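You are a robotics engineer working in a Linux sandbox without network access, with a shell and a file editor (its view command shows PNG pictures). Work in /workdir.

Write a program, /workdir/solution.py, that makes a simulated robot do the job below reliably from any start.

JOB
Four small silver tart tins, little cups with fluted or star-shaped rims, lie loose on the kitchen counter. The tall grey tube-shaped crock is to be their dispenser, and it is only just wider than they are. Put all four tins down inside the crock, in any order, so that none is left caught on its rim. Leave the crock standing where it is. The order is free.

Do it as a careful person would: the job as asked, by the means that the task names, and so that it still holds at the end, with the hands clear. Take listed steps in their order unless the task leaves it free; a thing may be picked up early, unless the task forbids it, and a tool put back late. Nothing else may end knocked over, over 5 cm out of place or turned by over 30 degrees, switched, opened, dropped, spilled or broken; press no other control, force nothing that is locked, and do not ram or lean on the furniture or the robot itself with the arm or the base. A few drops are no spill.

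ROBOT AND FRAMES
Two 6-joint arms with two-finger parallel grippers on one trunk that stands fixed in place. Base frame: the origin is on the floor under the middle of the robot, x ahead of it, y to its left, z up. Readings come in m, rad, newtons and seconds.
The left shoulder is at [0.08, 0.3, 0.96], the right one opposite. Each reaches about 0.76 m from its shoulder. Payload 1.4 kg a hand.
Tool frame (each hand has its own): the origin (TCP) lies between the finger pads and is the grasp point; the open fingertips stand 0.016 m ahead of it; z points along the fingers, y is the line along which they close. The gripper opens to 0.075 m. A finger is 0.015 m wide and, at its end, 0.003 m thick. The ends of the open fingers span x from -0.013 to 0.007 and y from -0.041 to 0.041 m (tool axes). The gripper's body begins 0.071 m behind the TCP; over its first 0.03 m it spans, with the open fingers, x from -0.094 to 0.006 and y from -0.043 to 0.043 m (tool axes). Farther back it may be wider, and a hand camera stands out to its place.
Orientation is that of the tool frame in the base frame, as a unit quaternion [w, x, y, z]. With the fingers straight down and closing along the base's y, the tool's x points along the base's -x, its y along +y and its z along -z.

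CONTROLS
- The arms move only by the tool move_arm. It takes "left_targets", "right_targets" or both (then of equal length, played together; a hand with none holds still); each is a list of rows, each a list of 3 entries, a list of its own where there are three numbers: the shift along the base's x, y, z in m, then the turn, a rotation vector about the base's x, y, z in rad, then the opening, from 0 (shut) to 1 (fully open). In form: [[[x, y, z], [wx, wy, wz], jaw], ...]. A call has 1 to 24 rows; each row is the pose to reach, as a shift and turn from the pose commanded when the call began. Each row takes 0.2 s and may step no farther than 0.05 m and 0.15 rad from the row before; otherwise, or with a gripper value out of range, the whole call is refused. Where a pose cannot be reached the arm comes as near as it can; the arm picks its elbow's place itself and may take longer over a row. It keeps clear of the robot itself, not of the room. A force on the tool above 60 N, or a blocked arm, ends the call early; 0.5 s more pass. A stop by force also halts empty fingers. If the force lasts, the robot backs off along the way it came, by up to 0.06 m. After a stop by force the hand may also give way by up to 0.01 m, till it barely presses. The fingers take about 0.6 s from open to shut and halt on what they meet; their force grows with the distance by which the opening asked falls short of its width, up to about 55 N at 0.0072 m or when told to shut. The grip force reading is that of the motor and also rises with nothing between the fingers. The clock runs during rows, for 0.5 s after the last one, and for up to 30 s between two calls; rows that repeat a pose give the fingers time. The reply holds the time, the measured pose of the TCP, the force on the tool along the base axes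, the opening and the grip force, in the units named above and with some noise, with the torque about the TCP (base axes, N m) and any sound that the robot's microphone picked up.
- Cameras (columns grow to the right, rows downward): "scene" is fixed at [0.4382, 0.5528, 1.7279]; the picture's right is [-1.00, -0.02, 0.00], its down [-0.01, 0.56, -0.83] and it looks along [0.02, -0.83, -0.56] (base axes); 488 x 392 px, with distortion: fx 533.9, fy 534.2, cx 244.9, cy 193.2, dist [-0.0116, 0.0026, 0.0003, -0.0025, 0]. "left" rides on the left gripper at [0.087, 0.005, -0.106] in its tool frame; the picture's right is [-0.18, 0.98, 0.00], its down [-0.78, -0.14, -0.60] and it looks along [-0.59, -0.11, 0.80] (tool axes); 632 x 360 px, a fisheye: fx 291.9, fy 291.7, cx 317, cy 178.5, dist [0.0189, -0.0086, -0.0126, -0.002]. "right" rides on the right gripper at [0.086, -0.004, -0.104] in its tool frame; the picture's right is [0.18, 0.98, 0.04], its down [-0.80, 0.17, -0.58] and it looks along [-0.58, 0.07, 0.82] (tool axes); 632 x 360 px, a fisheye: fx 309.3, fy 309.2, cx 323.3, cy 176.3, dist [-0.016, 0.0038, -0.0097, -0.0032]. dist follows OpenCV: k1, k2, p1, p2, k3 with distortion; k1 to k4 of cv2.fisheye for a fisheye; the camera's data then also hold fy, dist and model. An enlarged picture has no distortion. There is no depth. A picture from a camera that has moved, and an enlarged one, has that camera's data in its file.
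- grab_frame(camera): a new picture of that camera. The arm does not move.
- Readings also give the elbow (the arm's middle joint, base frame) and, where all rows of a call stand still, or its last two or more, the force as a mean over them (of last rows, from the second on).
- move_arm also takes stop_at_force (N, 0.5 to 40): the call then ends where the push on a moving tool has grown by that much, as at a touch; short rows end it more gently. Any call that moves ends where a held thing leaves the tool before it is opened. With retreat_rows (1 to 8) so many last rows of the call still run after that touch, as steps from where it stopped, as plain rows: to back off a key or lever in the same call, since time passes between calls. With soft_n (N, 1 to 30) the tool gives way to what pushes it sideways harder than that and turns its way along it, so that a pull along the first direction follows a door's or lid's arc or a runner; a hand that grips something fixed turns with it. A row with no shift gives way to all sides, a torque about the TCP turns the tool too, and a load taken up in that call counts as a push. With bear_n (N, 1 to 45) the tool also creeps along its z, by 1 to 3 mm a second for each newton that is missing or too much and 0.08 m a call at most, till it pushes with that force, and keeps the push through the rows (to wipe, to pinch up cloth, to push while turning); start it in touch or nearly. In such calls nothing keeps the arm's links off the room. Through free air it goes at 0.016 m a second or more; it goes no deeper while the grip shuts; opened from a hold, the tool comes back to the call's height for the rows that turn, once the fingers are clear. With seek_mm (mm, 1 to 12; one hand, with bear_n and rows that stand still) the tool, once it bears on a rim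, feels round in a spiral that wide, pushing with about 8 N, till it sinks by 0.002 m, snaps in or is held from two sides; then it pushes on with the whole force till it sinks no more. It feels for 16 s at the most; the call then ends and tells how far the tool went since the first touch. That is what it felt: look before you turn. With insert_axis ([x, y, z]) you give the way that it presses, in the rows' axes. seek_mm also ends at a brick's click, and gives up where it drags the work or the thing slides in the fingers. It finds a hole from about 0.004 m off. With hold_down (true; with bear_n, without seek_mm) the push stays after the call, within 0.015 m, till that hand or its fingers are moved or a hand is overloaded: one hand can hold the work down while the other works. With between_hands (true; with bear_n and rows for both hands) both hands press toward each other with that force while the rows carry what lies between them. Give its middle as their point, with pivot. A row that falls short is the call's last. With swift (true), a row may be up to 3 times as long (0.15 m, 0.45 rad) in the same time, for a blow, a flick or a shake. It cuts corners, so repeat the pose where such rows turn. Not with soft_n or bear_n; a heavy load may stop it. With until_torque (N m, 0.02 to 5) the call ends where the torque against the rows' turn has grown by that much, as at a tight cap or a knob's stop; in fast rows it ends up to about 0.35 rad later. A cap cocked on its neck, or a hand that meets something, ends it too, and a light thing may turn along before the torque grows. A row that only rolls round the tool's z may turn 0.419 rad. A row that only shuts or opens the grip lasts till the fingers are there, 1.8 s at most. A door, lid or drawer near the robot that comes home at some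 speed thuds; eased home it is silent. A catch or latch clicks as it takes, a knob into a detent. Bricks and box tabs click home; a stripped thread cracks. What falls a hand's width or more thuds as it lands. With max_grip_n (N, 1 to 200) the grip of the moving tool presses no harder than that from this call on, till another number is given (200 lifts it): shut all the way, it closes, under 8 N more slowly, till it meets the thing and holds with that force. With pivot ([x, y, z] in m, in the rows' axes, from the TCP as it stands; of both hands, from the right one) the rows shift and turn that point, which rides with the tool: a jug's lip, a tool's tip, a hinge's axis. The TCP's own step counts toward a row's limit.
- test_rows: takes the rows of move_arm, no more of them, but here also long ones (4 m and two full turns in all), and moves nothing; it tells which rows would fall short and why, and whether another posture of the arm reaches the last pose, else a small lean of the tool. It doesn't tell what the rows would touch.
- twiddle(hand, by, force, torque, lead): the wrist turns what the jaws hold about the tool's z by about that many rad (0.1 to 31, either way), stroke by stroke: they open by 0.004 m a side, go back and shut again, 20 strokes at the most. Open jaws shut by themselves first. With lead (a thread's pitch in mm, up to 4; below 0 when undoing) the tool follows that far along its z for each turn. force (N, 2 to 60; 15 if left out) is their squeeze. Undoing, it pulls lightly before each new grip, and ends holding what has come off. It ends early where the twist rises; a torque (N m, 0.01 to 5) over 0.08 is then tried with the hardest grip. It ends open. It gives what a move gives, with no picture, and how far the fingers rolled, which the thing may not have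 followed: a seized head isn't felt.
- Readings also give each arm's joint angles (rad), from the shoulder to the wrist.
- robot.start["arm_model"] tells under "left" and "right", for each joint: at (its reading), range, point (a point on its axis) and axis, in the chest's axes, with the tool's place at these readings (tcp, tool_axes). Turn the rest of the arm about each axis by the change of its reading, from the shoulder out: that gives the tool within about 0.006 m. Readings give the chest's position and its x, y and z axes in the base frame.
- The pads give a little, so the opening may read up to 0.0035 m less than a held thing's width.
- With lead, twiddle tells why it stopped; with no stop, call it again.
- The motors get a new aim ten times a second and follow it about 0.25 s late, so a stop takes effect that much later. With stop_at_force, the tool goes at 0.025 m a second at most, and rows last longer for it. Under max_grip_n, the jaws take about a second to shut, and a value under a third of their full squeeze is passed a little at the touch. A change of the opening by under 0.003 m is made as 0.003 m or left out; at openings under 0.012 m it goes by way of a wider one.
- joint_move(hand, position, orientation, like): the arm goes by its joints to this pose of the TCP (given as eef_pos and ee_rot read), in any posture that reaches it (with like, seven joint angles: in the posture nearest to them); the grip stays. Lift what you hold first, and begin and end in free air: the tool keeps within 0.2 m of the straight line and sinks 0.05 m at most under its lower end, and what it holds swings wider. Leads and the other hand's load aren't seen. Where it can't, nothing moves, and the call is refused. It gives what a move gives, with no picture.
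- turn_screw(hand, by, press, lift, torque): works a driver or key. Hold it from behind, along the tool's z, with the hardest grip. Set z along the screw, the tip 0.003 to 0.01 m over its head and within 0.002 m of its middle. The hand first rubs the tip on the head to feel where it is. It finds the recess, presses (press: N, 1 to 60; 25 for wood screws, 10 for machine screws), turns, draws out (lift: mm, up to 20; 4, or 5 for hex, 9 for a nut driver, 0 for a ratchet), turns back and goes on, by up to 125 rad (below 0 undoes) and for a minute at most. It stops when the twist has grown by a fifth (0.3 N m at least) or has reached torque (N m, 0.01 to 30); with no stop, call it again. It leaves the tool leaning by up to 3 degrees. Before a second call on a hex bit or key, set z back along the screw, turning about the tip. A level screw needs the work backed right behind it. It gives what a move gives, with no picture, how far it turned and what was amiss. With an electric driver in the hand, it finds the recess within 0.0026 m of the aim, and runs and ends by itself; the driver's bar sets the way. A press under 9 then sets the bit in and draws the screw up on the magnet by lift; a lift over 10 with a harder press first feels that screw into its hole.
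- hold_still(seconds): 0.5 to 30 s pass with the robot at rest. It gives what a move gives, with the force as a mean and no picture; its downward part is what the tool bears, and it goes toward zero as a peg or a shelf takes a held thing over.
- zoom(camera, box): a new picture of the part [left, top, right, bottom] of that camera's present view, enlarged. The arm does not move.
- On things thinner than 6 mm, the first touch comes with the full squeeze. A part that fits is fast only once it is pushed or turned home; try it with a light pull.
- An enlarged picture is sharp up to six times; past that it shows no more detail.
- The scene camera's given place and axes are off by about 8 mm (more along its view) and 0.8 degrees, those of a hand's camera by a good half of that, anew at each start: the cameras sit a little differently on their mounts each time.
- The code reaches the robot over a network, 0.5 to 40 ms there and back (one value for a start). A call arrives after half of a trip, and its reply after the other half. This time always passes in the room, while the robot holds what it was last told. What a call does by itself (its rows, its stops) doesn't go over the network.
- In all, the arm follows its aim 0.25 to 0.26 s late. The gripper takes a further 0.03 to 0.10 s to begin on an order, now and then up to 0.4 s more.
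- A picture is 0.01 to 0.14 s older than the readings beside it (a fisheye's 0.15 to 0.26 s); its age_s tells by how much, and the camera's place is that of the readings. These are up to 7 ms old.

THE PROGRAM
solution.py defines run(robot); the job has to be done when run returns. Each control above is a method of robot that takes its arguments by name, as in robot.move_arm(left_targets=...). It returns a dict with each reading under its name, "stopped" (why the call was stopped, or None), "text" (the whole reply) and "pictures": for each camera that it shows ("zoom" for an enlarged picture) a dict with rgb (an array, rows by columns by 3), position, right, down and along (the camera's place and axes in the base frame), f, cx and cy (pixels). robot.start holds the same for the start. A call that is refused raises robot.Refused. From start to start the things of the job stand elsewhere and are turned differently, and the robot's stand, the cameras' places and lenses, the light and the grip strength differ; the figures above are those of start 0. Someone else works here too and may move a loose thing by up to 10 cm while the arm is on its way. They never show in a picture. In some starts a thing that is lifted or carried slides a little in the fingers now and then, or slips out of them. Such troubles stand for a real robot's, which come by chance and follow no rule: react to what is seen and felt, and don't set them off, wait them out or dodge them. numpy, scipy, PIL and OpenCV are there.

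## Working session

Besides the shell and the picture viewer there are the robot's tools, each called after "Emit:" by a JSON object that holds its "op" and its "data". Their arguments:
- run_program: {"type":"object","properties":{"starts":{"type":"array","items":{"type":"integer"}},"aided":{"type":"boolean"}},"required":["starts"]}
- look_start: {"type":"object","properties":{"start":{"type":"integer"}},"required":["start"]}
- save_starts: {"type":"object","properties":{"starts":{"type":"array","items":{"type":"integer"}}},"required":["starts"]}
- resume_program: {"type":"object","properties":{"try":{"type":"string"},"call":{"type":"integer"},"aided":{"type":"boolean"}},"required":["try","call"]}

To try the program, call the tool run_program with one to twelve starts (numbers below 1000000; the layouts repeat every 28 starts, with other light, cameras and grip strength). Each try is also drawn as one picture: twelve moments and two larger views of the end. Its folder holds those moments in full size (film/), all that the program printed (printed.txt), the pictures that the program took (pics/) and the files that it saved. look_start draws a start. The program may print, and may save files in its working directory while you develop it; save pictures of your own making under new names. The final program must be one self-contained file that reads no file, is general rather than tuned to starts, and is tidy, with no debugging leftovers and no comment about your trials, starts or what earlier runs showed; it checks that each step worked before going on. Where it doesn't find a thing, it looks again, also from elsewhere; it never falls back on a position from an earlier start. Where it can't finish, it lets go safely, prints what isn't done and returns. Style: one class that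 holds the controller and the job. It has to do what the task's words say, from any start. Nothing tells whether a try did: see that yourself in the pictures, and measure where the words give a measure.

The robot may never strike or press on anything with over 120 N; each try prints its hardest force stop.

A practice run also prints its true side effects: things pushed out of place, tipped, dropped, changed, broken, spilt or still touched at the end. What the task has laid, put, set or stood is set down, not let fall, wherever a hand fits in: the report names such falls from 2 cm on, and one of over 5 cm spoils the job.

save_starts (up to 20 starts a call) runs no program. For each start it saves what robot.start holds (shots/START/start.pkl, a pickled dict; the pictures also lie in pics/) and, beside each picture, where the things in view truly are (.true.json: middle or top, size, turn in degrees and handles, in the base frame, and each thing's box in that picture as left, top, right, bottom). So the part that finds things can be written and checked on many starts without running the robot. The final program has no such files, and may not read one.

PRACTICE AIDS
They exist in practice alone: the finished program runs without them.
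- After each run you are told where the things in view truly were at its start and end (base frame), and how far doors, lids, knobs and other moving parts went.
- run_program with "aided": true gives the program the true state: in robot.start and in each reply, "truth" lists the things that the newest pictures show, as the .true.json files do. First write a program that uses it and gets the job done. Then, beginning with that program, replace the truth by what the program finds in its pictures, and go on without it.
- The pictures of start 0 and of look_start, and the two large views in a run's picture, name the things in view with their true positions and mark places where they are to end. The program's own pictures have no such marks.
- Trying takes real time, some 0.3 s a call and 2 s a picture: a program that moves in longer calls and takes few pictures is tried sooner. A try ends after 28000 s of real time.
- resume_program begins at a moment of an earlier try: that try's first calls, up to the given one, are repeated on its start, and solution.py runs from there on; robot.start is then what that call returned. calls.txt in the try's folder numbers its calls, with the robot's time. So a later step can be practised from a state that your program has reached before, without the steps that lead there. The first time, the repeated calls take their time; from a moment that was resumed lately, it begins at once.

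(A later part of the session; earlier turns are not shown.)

```bash
cd /workdir && sed -n 470,900p src/main.py
```

```text
    def pose(self, arm):
        w, x, y, z = self.readings[arm.name + "_ee_rot"]
        return frame(self.readings[arm.name + "_eef_pos"], Rotation.from_quat([x, y, z, w]).as_matrix())

    def opening(self, arm):
        return self.readings[arm.name + "_opening"]

    def travel_height(self):
        if self.counter is None:
            return self.arms[0].base[2] + 0.09
        return self.counter + CROCK_HEIGHT * self.width + 0.075

    def play(self, arm, steps, **options):
        rows = [[shift.tolist(), rotation.tolist(), arm.opening / WIDE] for shift, rotation in steps]
        self.readings = self.robot.move_arm(**{arm.name + "_targets": rows}, **options)
        if self.readings["stopped"]:
            raise RuntimeError(self.readings["stopped"])

    def move(self, arm, goal, pace=1.0):
        """Swings the hand to a pose. Rows count from the measured pose, which takes out the arm's sag."""
        for _ in range(6):
            start = self.pose(arm)
            rough = path_between(arm, start, goal, 8)
            longest = max(max(norm(origin(b) - origin(a)) / 0.04, norm(turn_between(a, b)) / 0.12)
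                          for a, b in zip(rough, rough[1:]))
            path = path_between(arm, start, goal, int(8 * longest / pace) + 1)[1:]
            poses = path[:20] + path[:20][-1:]
            self.play(arm, [(origin(pose) - origin(start), turn_between(start, pose)) for pose in poses])
            if len(path) <= 20 and norm(origin(goal) - origin(self.pose(arm))) < 0.02:
                return
        raise RuntimeError(f"the {arm.name} hand doesn't get to its goal")

    def set_jaws(self, arm, opening):
        arm.opening = opening
        self.play(arm, [(np.zeros(3), np.zeros(3))] * 4, max_grip_n=GRIP_FORCE)

    def rise(self, arm):
        pose = self.pose(arm)
        if pose[2, 3] < self.travel_height() - 0.02:
            nearer = shifted(pose, 0.01 * level(arm.base - origin(pose)))
            self.move(arm, raised(arm, nearer, self.travel_height()), 0.7)

    def travel(self, arm, goal):
        """Takes the hand to a pose over the tops of the things, with the other arm out of the way."""
        for other in self.arms:
            if other is not arm:
                self.park(other)
        self.rise(arm)
        self.move(arm, goal)

    def park(self, arm, swing=1.2):
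        heading = swing * np.sign(arm.base[1])
        pose = hand_pose(arm.base + turn(heading * UP) @ [EASY_REACH, 0, 0], heading, 0.2, 0)
        goal = raised(arm, pose, self.travel_height())
        if norm(origin(goal) - origin(self.pose(arm))) > 0.075:
            self.rise(arm)
            self.move(arm, goal)

    def close_in(self, arm, aim, tolerance):
        """Comes along the fingers, in ever shorter steps, to the pose that aim gives anew each time.

        False as soon as it gives none."""
        last_steps = 0
        for _ in range(14):
            goal = aim()
            if goal is None:
                return False
            gap = place(inv(goal), origin(self.pose(arm)))
            ahead, aside = -gap[2], norm(gap[:2])
            if ahead < 0.003 + 0.0015 * last_steps and aside < tolerance + 0.0007 * last_steps:
                return True
            stand_off = np.interp(ahead, (-0.004, 0, 0.016, 0.136), (-0.004, 0, 0, 0.06))
            if aside > 0.01:
                stand_off = max(stand_off, 0.025)
            last_steps += stand_off <= 0
            self.move(arm, backed_off(goal, stand_off), 0.7 if stand_off > 0.04 else 0.4)
        raise RuntimeError("the hand doesn't come to rest on its aim")

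    # Looking with the scene camera

    def scene_view(self, middle, factor):
        whole = np.array(self.scene.free.shape[::-1])
        part = whole // factor
        corner = np.clip(middle - part // 2, 0, whole - part)
        box = [int(value) for value in (*corner, *(corner + part))]
        picture = self.robot.zoom(camera="scene", box=box)["pictures"]["zoom"]
        return make_view(picture, camera_pose(picture))

    def scene_things(self, tiles, height, kinds, doubt, count):
        """Yields the likeliest things ahead with their rim near a height, each checked in an enlarged picture."""
        for kind, pose in likely_rims(tiles, frame([0.6, 0, height]), (0.4, 0.9), kinds, self.width, doubt, count):
            depth, span = (1, 4.2) if kind == CROCK else (0, 2.4)
            middle = origin(pose) - depth * self.width * UP
            pixels = span * self.width * self.scene.f / norm(middle - self.scene.eye)
            view = self.scene_view(project(self.scene, middle), np.clip(len(self.scene.free) / pixels, 1, 6))
            guesses = likely_rims([view], pose, 0.02, kinds, self.width, 0.04, 2)
            yield max((fit_thing(view, *guess, self.width) for guess in guesses), key=lambda seen: seen.quality)

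    def stand_on_counter(self, thing):
        """Slides a thing along the scene camera's line of sight till it stands on the counter."""
        ray = origin(thing.pose) - self.scene.eye
        height = self.counter + self.width * (CROCK_HEIGHT if thing.kind == CROCK else TIN_HEIGHT)
        upright = turn(bearing(thing.pose[:3, 0]) * UP)
        thing.pose = frame(self.scene.eye + ray * (height - self.scene.eye[2]) / ray[2], upright)

    def survey(self):
        """With the arms aside, finds the crock and the tins on the counter."""
        for swing in (1.2, 0.8, 1.5):
            for arm in self.arms:
                self.park(arm, swing)
            whole = np.array(self.scene.free.shape[::-1])
            tiles = [self.scene_view(whole * share, 2.75) for share in product((0, 0.5, 1), repeat=2)]
            crocks = self.scene_things(tiles, self.travel_height() - 0.06, [CROCK], 0.15, 5)
            crock = next((seen for seen in crocks if seen.quality > SURE), None)
            if crock:
                break
        else:
            raise RuntimeError("the crock isn't in sight")
        height = crock.pose[2, 3] - (CROCK_HEIGHT - TIN_HEIGHT) * self.width
        found = [seen for seen in self.scene_things(tiles, height, TIN_WAVES, 0, TIN_COUNT + 3)
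                 if seen.quality > POSSIBLE]
        if self.counter is None:
            self.measure(crock)
        for thing in (crock, *found):
            self.stand_on_counter(thing)
        self.crock, self.tins = crock, []
        self.note_tins(found)
        self.glimpses = [origin(seen.pose) for seen in found if seen.quality <= SURE and apart(seen, crock) < 0.45]

    def note_tins(self, found):
        for seen in found:
            outside = norm((origin(seen.pose) - origin(self.crock.pose))[:2]) > CROCK_RADIUS * self.width
            if seen.quality > SURE and outside and all(apart(seen, tin) > 0.75 * self.width for tin in self.tins):
                self.tins.append(seen)

    # Looking with the hands' cameras

    def hand_picture(self, arm):
        rows, columns = np.shape(self.robot.start["pictures"][arm.name]["rgb"])[:2]
        box = [(columns - rows) // 2, 0, (columns + rows) // 2, rows]
        return self.robot.zoom(camera=arm.name, box=box)["pictures"]["zoom"]

    def calibrate(self, arm):
        picture = self.hand_picture(arm)
        mount, quality = find_mount(picture, inv(self.pose(arm)) @ camera_pose(picture), self.opening(arm))
        if quality < SURE:
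            raise RuntimeError(f"the {arm.name} camera doesn't show its fingers")
        arm.mount = mount

    def true_pose(self, arm):
        """The tool's pose, with the lean that its readings miss."""
        pose = self.pose(arm)
        return turned(pose, arm.lean, origin(pose))

    def look(self, arm):
        if arm.mount is None:
            self.calibrate(arm)
        tool = self.true_pose(arm)
        view = make_view(self.hand_picture(arm), tool @ arm.mount)
        cover_hand(view, tool, self.opening(arm))
        return view

    def locate(self, arm, view, thing):
        """Finds a standing thing anew. As it is upright, it also tells how the hand truly leans."""
        for reach, doubt in ((0.025, 0.08), (0.14, 0.2)):
            seen = find_near(view, thing, self.width, reach, doubt)
            if seen.quality > SURE:
                righting = turn(np.cross(axis(seen.pose), UP))
                if Rotation.from_matrix(righting @ arm.lean).magnitude() < 0.2:
                    arm.lean = righting @ arm.lean
                    seen.pose = turned(seen.pose, righting, origin(self.pose(arm)))
                thing.pose = seen.pose
                return
        raise RuntimeError(f"the {'crock' if thing.kind == CROCK else 'tin'} isn't where it was")

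    def measure(self, crock):
        """Finds the size of the things and the counter's height from a far and a near look at the crock."""
        mouth = origin(crock.pose)
        arm = min(self.arms, key=lambda arm: norm(mouth - arm.base))
        outward, distance = level(mouth - arm.base), norm((mouth - arm.base)[:2])
        seen = SimpleNamespace(kind=CROCK, pose=frame(mouth))
        eyes, rays = [], []
        for short, above in ((0.24, 0.2), (0.1, 0.08)):
            point = mouth - short * outward + above * UP - max(0, distance - 0.7) * outward
            goal = hand_pose(point, bearing(outward), np.radians(48), np.sign(arm.base[1]) * np.pi / 2)
            self.travel(arm, raised(arm, goal, point[2]))
            self.locate(arm, self.look(arm), seen)
            eyes.append(origin(self.true_pose(arm) @ arm.mount))
            rays.append((origin(seen.pose) - eyes[-1]) / self.width)
        by_travel = norm(eyes[1] - eyes[0]) / norm(rays[1] - rays[0])
        by_scene = (self.scene.eye[2] - eyes[1][2]) / (rays[1][2] - (mouth - self.scene.eye)[2] / self.width)
        if abs(by_scene / by_travel - 1) > 0.15:
            raise RuntimeError("the looks at the crock don't agree")
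        self.width = 0.85 * by_travel + 0.15 * by_scene
        self.counter = eyes[1][2] + (rays[1][2] - CROCK_HEIGHT) * self.width
        self.debug = (by_travel, by_scene)

    def search(self):
        """Looks with the hands for tins that the scene camera doesn't see."""
        behind = SimpleNamespace(kind=None, pose=shifted(self.crock.pose, -0.5 * self.width * UP))
        self.stand_on_counter(behind)
        foot = frame([*origin(self.crock.pose)[:2], behind.pose[2, 3]])
        around = [spot for spot in place(foot, ring(0.2, 0, 8)) if norm(spot[:2]) < norm(origin(foot)[:2]) + 0.1]
        for spot in (*self.glimpses, origin(behind.pose), *around):
            arm = min(self.arms, key=lambda arm: norm(spot - arm.base))
            outward, distance = level(spot - arm.base), norm((spot - arm.base)[:2])
            if distance < 0.25 or abs(bearing(outward)) > 1.2:
                continue
            height = self.travel_height() + 0.03
            out = np.clip(distance - 0.1, 0.25, min(0.6, norm((origin(foot) - arm.base)[:2]) - 0.05))
            tilt = np.clip(np.arctan2(distance - out, height - spot[2]), WALL_SLOPE, MOST_TILT)
            roll = np.copysign(np.pi / 2, np.cross(outward, origin(foot) - spot)[2])
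            self.travel(arm, raised(arm, hand_pose(arm.base + out * outward, bearing(outward), tilt, -roll), height))
            arm.lean = np.eye(3)
            view = self.look(arm)
            guesses = likely_rims([view], frame(spot), 0.22, TIN_WAVES, self.width, 0.12, 6)
            self.note_tins(fit_thing(view, *guess, self.width) for guess in guesses)
            if self.tins:
                return

    # Planning

    def above(self, arm, pose):
        """The pose at travel height from which the hand comes down to a pose."""
        return raised(arm, shifted(pose, -0.04 * level(axis(pose))), self.travel_height())

    def pinch_point(self, tin, forward):
        """Where the pads have to be to pinch the tin's near wall."""
        across = unit(np.cross(np.cross(axis(tin.pose), forward), axis(tin.pose)))
        return origin(tin.pose) - self.width * (0.43 * across + 0.105 * axis(tin.pose))

    def clearance(self, pose):
        """How far the hand stays from the crock's side."""
        centres = place(pose, HAND[:, :3]) - origin(self.crock.pose)
        beside = norm(centres[:, :2], axis=1) - CROCK_RADIUS * self.width - HAND[:, 3]
        return np.maximum(beside, 4 * (centres[:, 2] - HAND[:, 3])).min()

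    def pose_over_crock(self, arm, roll):
        outward = level(origin(self.crock.pose) - arm.base)
        point = origin(self.crock.pose) - 0.35 * self.width * outward + 0.012 * UP
        return steepest_pose(arm, point, bearing(outward), roll)

    def plan(self, tin, nearer=0.0):
        """The arm and the pinch that tilt the hand least and keep it best clear of the crock and its handle.

        A tin that seems just out of reach is worth a closer look: it is then taken to lie so much nearer."""
        plans = []
        for arm, roll in product(self.arms, (np.pi / 2, -np.pi / 2)):
            over = self.pose_over_crock(arm, roll)
            for veer in np.radians(np.arange(-75, 76, 15)) if over is not None else ():
                heading = bearing(origin(tin.pose) - arm.base) + veer
                forward = turn(heading * UP)[:, 0]
                pinch = steepest_pose(arm, self.pinch_point(tin, forward) - nearer * forward, heading, roll)
                if pinch is None:
                    continue
                above = self.above(arm, pinch)
                room = min(self.clearance(pose) for pose in path_between(arm, above, pinch, 5))
                wanted = (HANDLE_REACH - CROCK_RADIUS) * self.width + 0.02
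                behind = origin(pinch) - 0.03 * forward
                crowded = sum(max(0, 0.06 - norm(origin(other.pose) - behind)) for other in self.tins if other is not tin)
                cost = (30 * max(0, wanted - room) + 300 * max(0, 0.012 - room) + 40 * crowded + 0.4 * abs(veer)
                        + 2 * (tilt_of(pinch) - WALL_SLOPE) ** 2 + 3 * (tilt_of(over) - WALL_SLOPE) ** 2
                        + 0.02 * abs(roll - posture_of(arm, self.pose(arm))[6]) + 100 * nearer)
                if room > 0:
                    plans.append(SimpleNamespace(tin=tin, arm=arm, roll=roll, forward=forward, pinch=pinch,
                                                 above=above, cost=cost, room=room, veer=veer, over=over))
        return min(plans, key=lambda plan: plan.cost, default=None)

    # The job

    def pick(self, plan):
        """Pinches the tin and lifts it. False if it lies elsewhere by now and needs a new plan."""
        arm, tin, goal = plan.arm, plan.tin, plan.pinch

        def aim():
            nonlocal goal
            self.locate(arm, self.look(arm), tin)
            point = self.pinch_point(tin, plan.forward) + 0.003 * goal[:3, 0]
            goal = steepest_pose(arm, point, bearing(plan.forward), plan.roll, tilt_of(goal), SCANT)
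            return goal if norm((point - place(plan.pinch, PADS))[:2]) < 0.035 else None

        self.travel(arm, plan.above)
        arm.lean, arm.opening = np.eye(3), AJAR
        if not self.close_in(arm, aim, 0.0025):
            return False
        arm.taken_at = self.pose(arm)
        level_hand = hand_pose(place(arm.taken_at, PADS), bearing(plan.forward), WALL_SLOPE, plan.roll)
        arm.load = SimpleNamespace(kind=tin.kind, pose=inv(level_hand) @ tin.pose)
        self.set_jaws(arm, SHUT)
        self.check_grip(arm)
        self.move(arm, drawn_in(arm, shifted(arm.taken_at, 0.04 * UP), ENOUGH), 0.4)
        self.move(arm, self.above(arm, goal), 0.7)
        self.check_grip(arm)
        return True

    def holds(self, arm):
        return arm.load is not None and self.opening(arm) > 0.0005

    def check_grip(self, arm):
        if not self.holds(arm):
            raise RuntimeError("there is no tin in the fingers")

    def load_as_expected(self, arm):
        return SimpleNamespace(kind=arm.load.kind, pose=self.true_pose(arm) @ arm.load.pose)

    def release_point(self, arm, pose):
        """Where the pads have to be for the tin to hang amid the mouth, as deep as the opening fingers allow."""
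        tool = turned(pose, arm.lean, origin(pose))
        tin, mouth = tool @ arm.load.pose, origin(self.crock.pose)
        hanging = turned(tin, turn(np.cross(axis(tin), UP)), place(tool, [0, 0, FINGER[:, 2].max()]))
        tool = shifted(tool, mouth + 0.003 * level(axis(tool)) - origin(hanging))
        outline = place(tool, np.vstack([along(finger, 12, False)[0] for finger in fingers(LOOSE + 0.003)])) - mouth
        out = norm(outline[:, :2], axis=1)
        over_rim = (out > CROCK_BORE * self.width - 0.002) & (out < CROCK_RADIUS * self.width + 0.004)
        return place(tool, PADS) + (0.002 - outline[over_rim, 2].min(initial=0.01)) * UP

    def deliver(self, arm, roll):
        """Lowers the held tin into the crock's mouth, lets it go and checks that it has gone down."""
        over = self.pose_over_crock(arm, roll)

        def aim():
            nonlocal over
            self.check_grip(arm)
            view = self.look(arm)
            seen = find_askew(view, self.load_as_expected(arm), self.width, 0.025)
            if seen:
                arm.load.pose = inv(self.true_pose(arm)) @ seen.pose
            cover(view, tin_hull(self.load_as_expected(arm).pose, self.width, 0.05))
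            self.locate(arm, view, self.crock)
            over = steepest_pose(arm, self.release_point(arm, over), bearing(axis(over)), roll, tilt_of(over), SCANT)
            return over

        self.move(arm, self.above(arm, over), 0.7)
        if not self.close_in(arm, aim, 0.0035):
            raise RuntimeError("the crock is out of reach")
        self.set_jaws(arm, LOOSE)
        self.move(arm, drawn_in(arm, shifted(backed_off(self.pose(arm), 0.05), 0.015 * UP), AMPLE), 0.3)
        self.rise(arm)
        view = self.look(arm)
        on_finger = self.load_as_expected(arm)
        on_rim = SimpleNamespace(kind=arm.load.kind, pose=shifted(self.crock.pose, 0.2 * self.width * UP))
        arm.load = None
        for guess, reach in ((on_finger, 0.025), (on_rim, 0.05)):
            seen = find_askew(view, guess, self.width, reach)
            if seen and seen.pose[2, 3] > self.crock.pose[2, 3] - 0.3 * self.width:
                raise RuntimeError("the tin hasn't gone down into the crock")
        self.locate(arm, view, self.crock)

    def let_go(self, arm):
        """Sets a tin that is still held back where it was taken, and lifts the open hand clear."""
        if self.holds(arm) and arm.opening == SHUT:
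            if norm((origin(self.pose(arm)) - origin(arm.taken_at))[:2]) > 0.03:
                self.travel(arm, self.above(arm, arm.taken_at))
            self.close_in(arm, lambda: arm.taken_at, 0.008)
        arm.load = None
        if arm.opening < AJAR:
            self.set_jaws(arm, AJAR)
        self.rise(arm)

    def load_next_tin(self):
        plans = list(filter(None, (self.plan(tin) or self.plan(tin, 0.03) for tin in self.tins)))
        if not plans:
            raise RuntimeError("no tin is within reach")
        plan = min(plans, key=lambda plan: plan.cost + 0.2 * norm(origin(plan.above) - origin(self.pose(plan.arm))))
        if self.pick(plan):
            self.tins = [tin for tin in self.tins if tin is not plan.tin]
            self.deliver(plan.arm, plan.roll)
            self.inside += 1

    def advance(self):
        """Takes the job one step further. True once a fresh look shows no tin outside the crock."""
        if not self.tins:
            self.survey()
        if not self.tins and self.inside < TIN_COUNT:
            self.search()
        if not self.tins:
            return True
        self.load_next_tin()
        return False

    def attempt(self, step, *arguments):
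        """Runs a step and gives its result; if it doesn't work, says so and gives None."""
        try:
            return step(*arguments)
        except (RuntimeError, self.robot.Refused) as trouble:
            print(f"Trouble at {self.readings['time']:.0f} s: {trouble}")
            return None

    def work(self):
        finished, rounds = False, 0
        while not finished and rounds < 8 + 3 * min(self.inside, TIN_COUNT):
            finished, rounds = self.attempt(self.advance), rounds + 1
            if finished is None:
                self.tins = []
                for arm in self.arms:
                    self.attempt(self.let_go, arm)
        for arm in self.arms:
            self.attempt(self.park, arm)
        if finished and self.inside >= TIN_COUNT:
            print("All four tins are down inside the crock.")
        else:
            rest = "no other was found" if finished else "the rest could not be put in"
            print(f"Not done: {self.inside} of {TIN_COUNT} tins were seen to go into the crock; {rest}.")


def run(robot):
    TinLoader(robot).work()
```

```bash
cd /workdir && cat mk.sh; cat src/wrap.py; cat x3.py; cat tmock.py; ls; ls runs | tail -40
```

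```text
cat src/main.py src/wrap.py $1 > solution.py


# ---- development wrapper
import pickle, time as _time, builtins, traceback
np.set_printoptions(suppress=True, precision=3, linewidth=200)
_f = open('out.txt', 'w')
def log(*a): builtins.print(*a, file=_f, flush=True)
def print(*a): builtins.print(*a); log('PRINT', *a)
def mm(v): return np.round(np.asarray(v) * 1000).astype(int).tolist()
class Tap:
    def __init__(s, r): s.r = r; s.log = []; s.start = r.start; s.last = r.start; s.truth = r.start.get('truth'); s.Refused = r.Refused; s.stack = []
    def __getattr__(s, k): return getattr(s.r, k)
    def move_arm(s, **kw):
        o = s.r.move_arm(**kw); h = 'left' if 'left_targets' in kw else 'right'; rows = kw[h + '_targets']
        err = np.array(o[h + '_eef_pos']) - s.last[h + '_eef_pos'] - rows[-1][0]
        extra = [l for l in o['text'].split('\n') if l and not l.startswith(('time', 'left_', 'right_', 'chest', 'left joints', 'right joints'))]
        log(f"  t={o['time']:.1f} {'/'.join(s.stack[-2:])} {h} n={len(rows)} d={mm(rows[-1][0])} rot={np.degrees(norm(rows[-1][1])):.0f} at {mm(o[h + '_eef_pos'])} err {mm(err)} F {o[h + '_contact_force']} open {o[h + '_opening']}", extra or '')
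        s.last = o; return o
    def zoom(s, **kw):
        o = s.r.zoom(**kw); p = dict(o['pictures']['zoom']); s.truth = o.get('truth')
        p['jpg'] = cv2.imencode('.jpg', p.pop('rgb')[..., ::-1], [cv2.IMWRITE_JPEG_QUALITY, 96])[1]
        s.log.append(dict(tag=kw['camera'] + 'z:' + '/'.join(s.stack[-2:]), pic=p, truth=s.truth, fits=[], state={k: v for k, v in s.last.items() if k not in ('pictures', 'truth', 'text')}))
        return o
def _mouth(cr):
    a = np.radians(cr['yaw'] - 90); k = (cr['size'][1] - cr['size'][0]) / 2
    return np.array([cr['centre'][0] - k * np.cos(a), cr['centre'][1] - k * np.sin(a), cr['foot_top_z'][1]])
def _err(tap, thing):
    if not tap.truth: return ''
    c = [_mouth(t) for t in tap.truth if 'crock' in t['name']] if thing.kind == CROCK else [np.r_[t['centre'][:2], t['centre'][2] + 0.01] for t in tap.truth if t['name'] == 'tart tin']
    return 'err %s' % mm(min((origin(thing.pose) - x for x in c), key=norm)) if c else ''
def run(robot):
    global fit_thing, find_near
    tap = Tap(robot); t0 = _time.process_time(); fit0, near0 = fit_thing, find_near
    def fit_thing(view, kind, guess, width):
        r = fit0(view, kind, guess, width)
        tap.log[-1]['fits'].append((kind, r.quality, inv(frame(view.eye, view.axes)) @ r.pose, width)); return r
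    def find_near(view, thing, *a):
        r = near0(view, thing, *a); tap.q = r.quality; return r
    def trace(name, after=None):
        f = getattr(TinLoader, name)
        def g(self, *a):
            tap.stack.append(name)
            if name == 'pick': p = a[0]; log('PICK', p.arm.name, 'kind', p.tin.kind, mm(origin(p.tin.pose)), 'roll %.0f tilt %.0f heading %.0f cost %.2f' % (np.degrees(p.roll), np.degrees(tilt_of(p.pinch)), np.degrees(bearing(axis(p.pinch))), p.cost))
            try: r = f(self, *a)
            finally: tap.stack.pop()
            if after: after(self, *a)
            return r
        setattr(TinLoader, name, g)
    def located(self, arm, view, thing):
        load = ''
        if arm.load is not None:
            q = max([f[1] for f in tap.log[-1]['fits'] if f[0]], default=0)
            load = 'load q %.2f %s %s %s' % (q, mm(origin(arm.load.pose)), axis(arm.load.pose).round(2), _err(tap, self.load_as_expected(arm)))
        log(f' pic {len(tap.log) - 1} LOC kind {thing.kind} q {tap.q:.2f}', mm(origin(thing.pose)), _err(tap, thing), 'lean', np.degrees(Rotation.from_matrix(arm.lean).as_rotvec()).round(1), load)
    def surveyed(self):
        log('SURVEY', len(tap.log), [(t.kind, round(float(t.quality), 2), mm(origin(t.pose))) for t in [self.crock] + self.tins], 'glimpses', [mm(g) for g in self.glimpses])
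    def measured(self, crock):
        tr = [t for t in tap.start.get('truth') or [] if 'crock' in t['name']]
        log('MEASURE', self.width, self.counter, *getattr(self, 'debug', ()), *([tr[0]['size'][2] / 2.085, tr[0]['foot_top_z'][0]] if tr else []))
    for n in ('pick', 'deliver', 'search', 'let_go', 'park', 'rise', 'travel', 'close_in', 'set_jaws', 'calibrate'): trace(n)
    trace('locate', located); trace('survey', surveyed); trace('measure', measured)
    job = TinLoader(tap)
    try:
        if 'hook' in globals(): hook(job, tap)
        job.work()
    except Exception: log(traceback.format_exc()); raise
    finally:
        pickle.dump(tap.log, open('log.pkl', 'wb'))
        print('time %.0f cpu %.0f pics %d' % (tap.last['time'], _time.process_time() - t0, len(tap.log)))

VARS = [(68, 0.003, 0.004, 0.012), (68, 0.003, 0.004, 0.010), (68, 0.0, 0.0, 0.011), (58, 0.005, 0.006, 0), (58, 0.002, 0.003, 0)]
def hook(job, tap):
    job.survey()
    arm = job.arms[1]
    tin = sorted(job.tins, key=lambda t: (t.kind != 10))[0]; roll = -np.pi / 2
    fw = level(origin(tin.pose) - arm.base); home = None; res = []
    job.travel(arm, job.above(arm, hand_pose(job.pinch_point(tin, fw), bearing(fw), 1.1, roll)))
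    arm.opening = AJAR
    for t, d, s, op in VARS * 6:
        def aim():
            job.locate(arm, job.look(arm), tin)
            return hand_pose(job.pinch_point(tin, fw) + d * fw, bearing(fw), np.radians(t), roll) @ frame([0.003, 0, 0])
        try:
            job.close_in(arm, aim, 0.0025)
            if home is None: home = job.pose(arm)
            p0 = origin(tin.pose).copy(); arm.opening = op; P = job.pose(arm)
            try:
                job.play(arm, [(-s * UP, np.zeros(3))] * 4, max_grip_n=20)
                if op: job.play(arm, [(-k * 0.008 * fw, np.zeros(3)) for k in (1, 2, 3, 4, 5, 5)])
            except RuntimeError as e: log(e)
            o = job.opening(arm)
            job.set_jaws(arm, AJAR)
            if op:
                aim(); res.append('%.0f ' % ((p0 - origin(tin.pose)) @ fw * 1000))
                job.move(arm, shifted(P, (origin(home) - origin(P)) @ fw * fw), 0.3)
            else: res.append('%.0f' % (o * 1000))
            log('RES', res[-1])
            job.move(arm, shifted(backed_off(job.pose(arm), 0.04), 0.025 * UP), 0.5)
        except RuntimeError as e:
            print(e); break
    print([''.join(res[i::5]) for i in range(5)])
    job.work = lambda: None
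import sys,json,pickle,time
sys.path.insert(0,'src')
import main
from main import *
from dev import mouth
deg=np.degrees
main.find_askew=lambda *a:None
main.cover=lambda *a:None
main.likely_rims=lambda *a:[]
class Mock:
    Refused=ValueError
    def __init__(s,d): s.start=d; s.st=dict(d); s.rec=[]
    def move_arm(s,**kw):
        h='left' if 'left_targets' in kw else 'right'; arm=J.arms[h=='right']; P=J.pose(arm); prev=P
        for sh,ro,jaw in kw[h+'_targets']:
            Q=frame(origin(P)+sh,turn(ro)@P[:3,:3])
            assert norm(origin(Q)-origin(prev))<0.05 and norm(turn_between(prev,Q))<0.15,(norm(origin(Q)-origin(prev)),norm(turn_between(prev,Q)))
            prev=Q; c=place(Q,HAND[:,:3]); low=c[:,2]-HAND[:,3]
            near=norm(c[:,:2]-M[:2],axis=1)<0.12
            s.rec.append((spare(arm,Q),low[near].min(initial=9)-M[2],low.min()-Z0,sys._getframe(3).f_code.co_name))
            s.st['time']+=0.2
        assert len(kw[h+'_targets'])<=24
        s.st['time']+=0.5
        s.st[h+'_eef_pos']=origin(Q); s.st[h+'_ee_rot']=np.roll(Rotation.from_matrix(Q[:3,:3]).as_quat(),1); s.st[h+'_opening']=max(0.003,jaw*WIDE); s.st['stopped']=None
        return dict(s.st)
class Job(TinLoader):
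    def look(s,arm): arm.mount=np.eye(4)
    def locate(s,*a): pass
for s in map(int,sys.argv[1:]) if sys.argv[1:] else range(28):
    t=json.load(open(f'shots/{s}/pics/000_scene.true.json'))['things']
    d=pickle.load(open(f'shots/{s}/start.pkl','rb'))
    cr=[x for x in t if 'crock' in x['name']][0]; M=mouth(cr); Z0=cr['foot_top_z'][0]
    R=Mock(d); J=Job(R); t0=time.time()
    for a in J.arms: J.park(a)
    J.crock=SimpleNamespace(kind=0,pose=frame(M))
    J.measure(J.crock)
    J.width=cr['size'][2]/2.085; J.counter=Z0
    J.tins=[SimpleNamespace(kind=6,pose=frame(x['centre'][:2]+[x['foot_top_z'][1]])) for x in t if x['name']=='tart tin']
    while J.tins: J.load_next_tin()
    tt=R.st['time']; J.search()
    for a in J.arms: J.park(a)
    out={}
    for sp,cl,low,n in R.rec: out[n]=np.minimum(out.get(n,9),[sp,cl,low])
    print('%2d'%s,' '.join('%s %.2f/%s'%(n[:6],v[0],'%.0f'%(v[1]*1000) if v[1]<1 else '-') for n,v in out.items()),'t %.0f cpu %.1f'%(tt,time.time()-t0))
cam0.py
dev.py
e1.py
e2.py
e3.py
e4.py
kin.py
lib0.py
lib1.py
mk.sh
mont.py
pics
runs
shots
show.py
showlog.py
solution.py
src
start0
summ.py
t1.py
t10.py
t11.py
t12.py
t12b.py
t13.py
t2.py
t2b.py
t3.py
t4.py
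t5.py
t6.py
t7.py
t8.py
t9.py
tmock.py
tmount.py
tphase.py
tplan.py
v
x1.py
x2.py
x3.py
008_start2
008_start5
009_start1
010_start13
010_start28
010_start34
010_start45
010_start48
010_start51
011_start13
011_start28
011_start34
011_start45
011_start48
011_start51
012_start13
012_start28
012_start34
012_start45
012_start48
012_start51
013_start104
013_start31
013_start33
013_start37
013_start40
013_start48
013_start55
013_start76
014_start76
015_start107
015_start70
015_start79
015_start98
016_start135
016_start163
016_start191
017_start135
017_start163
017_start191
```

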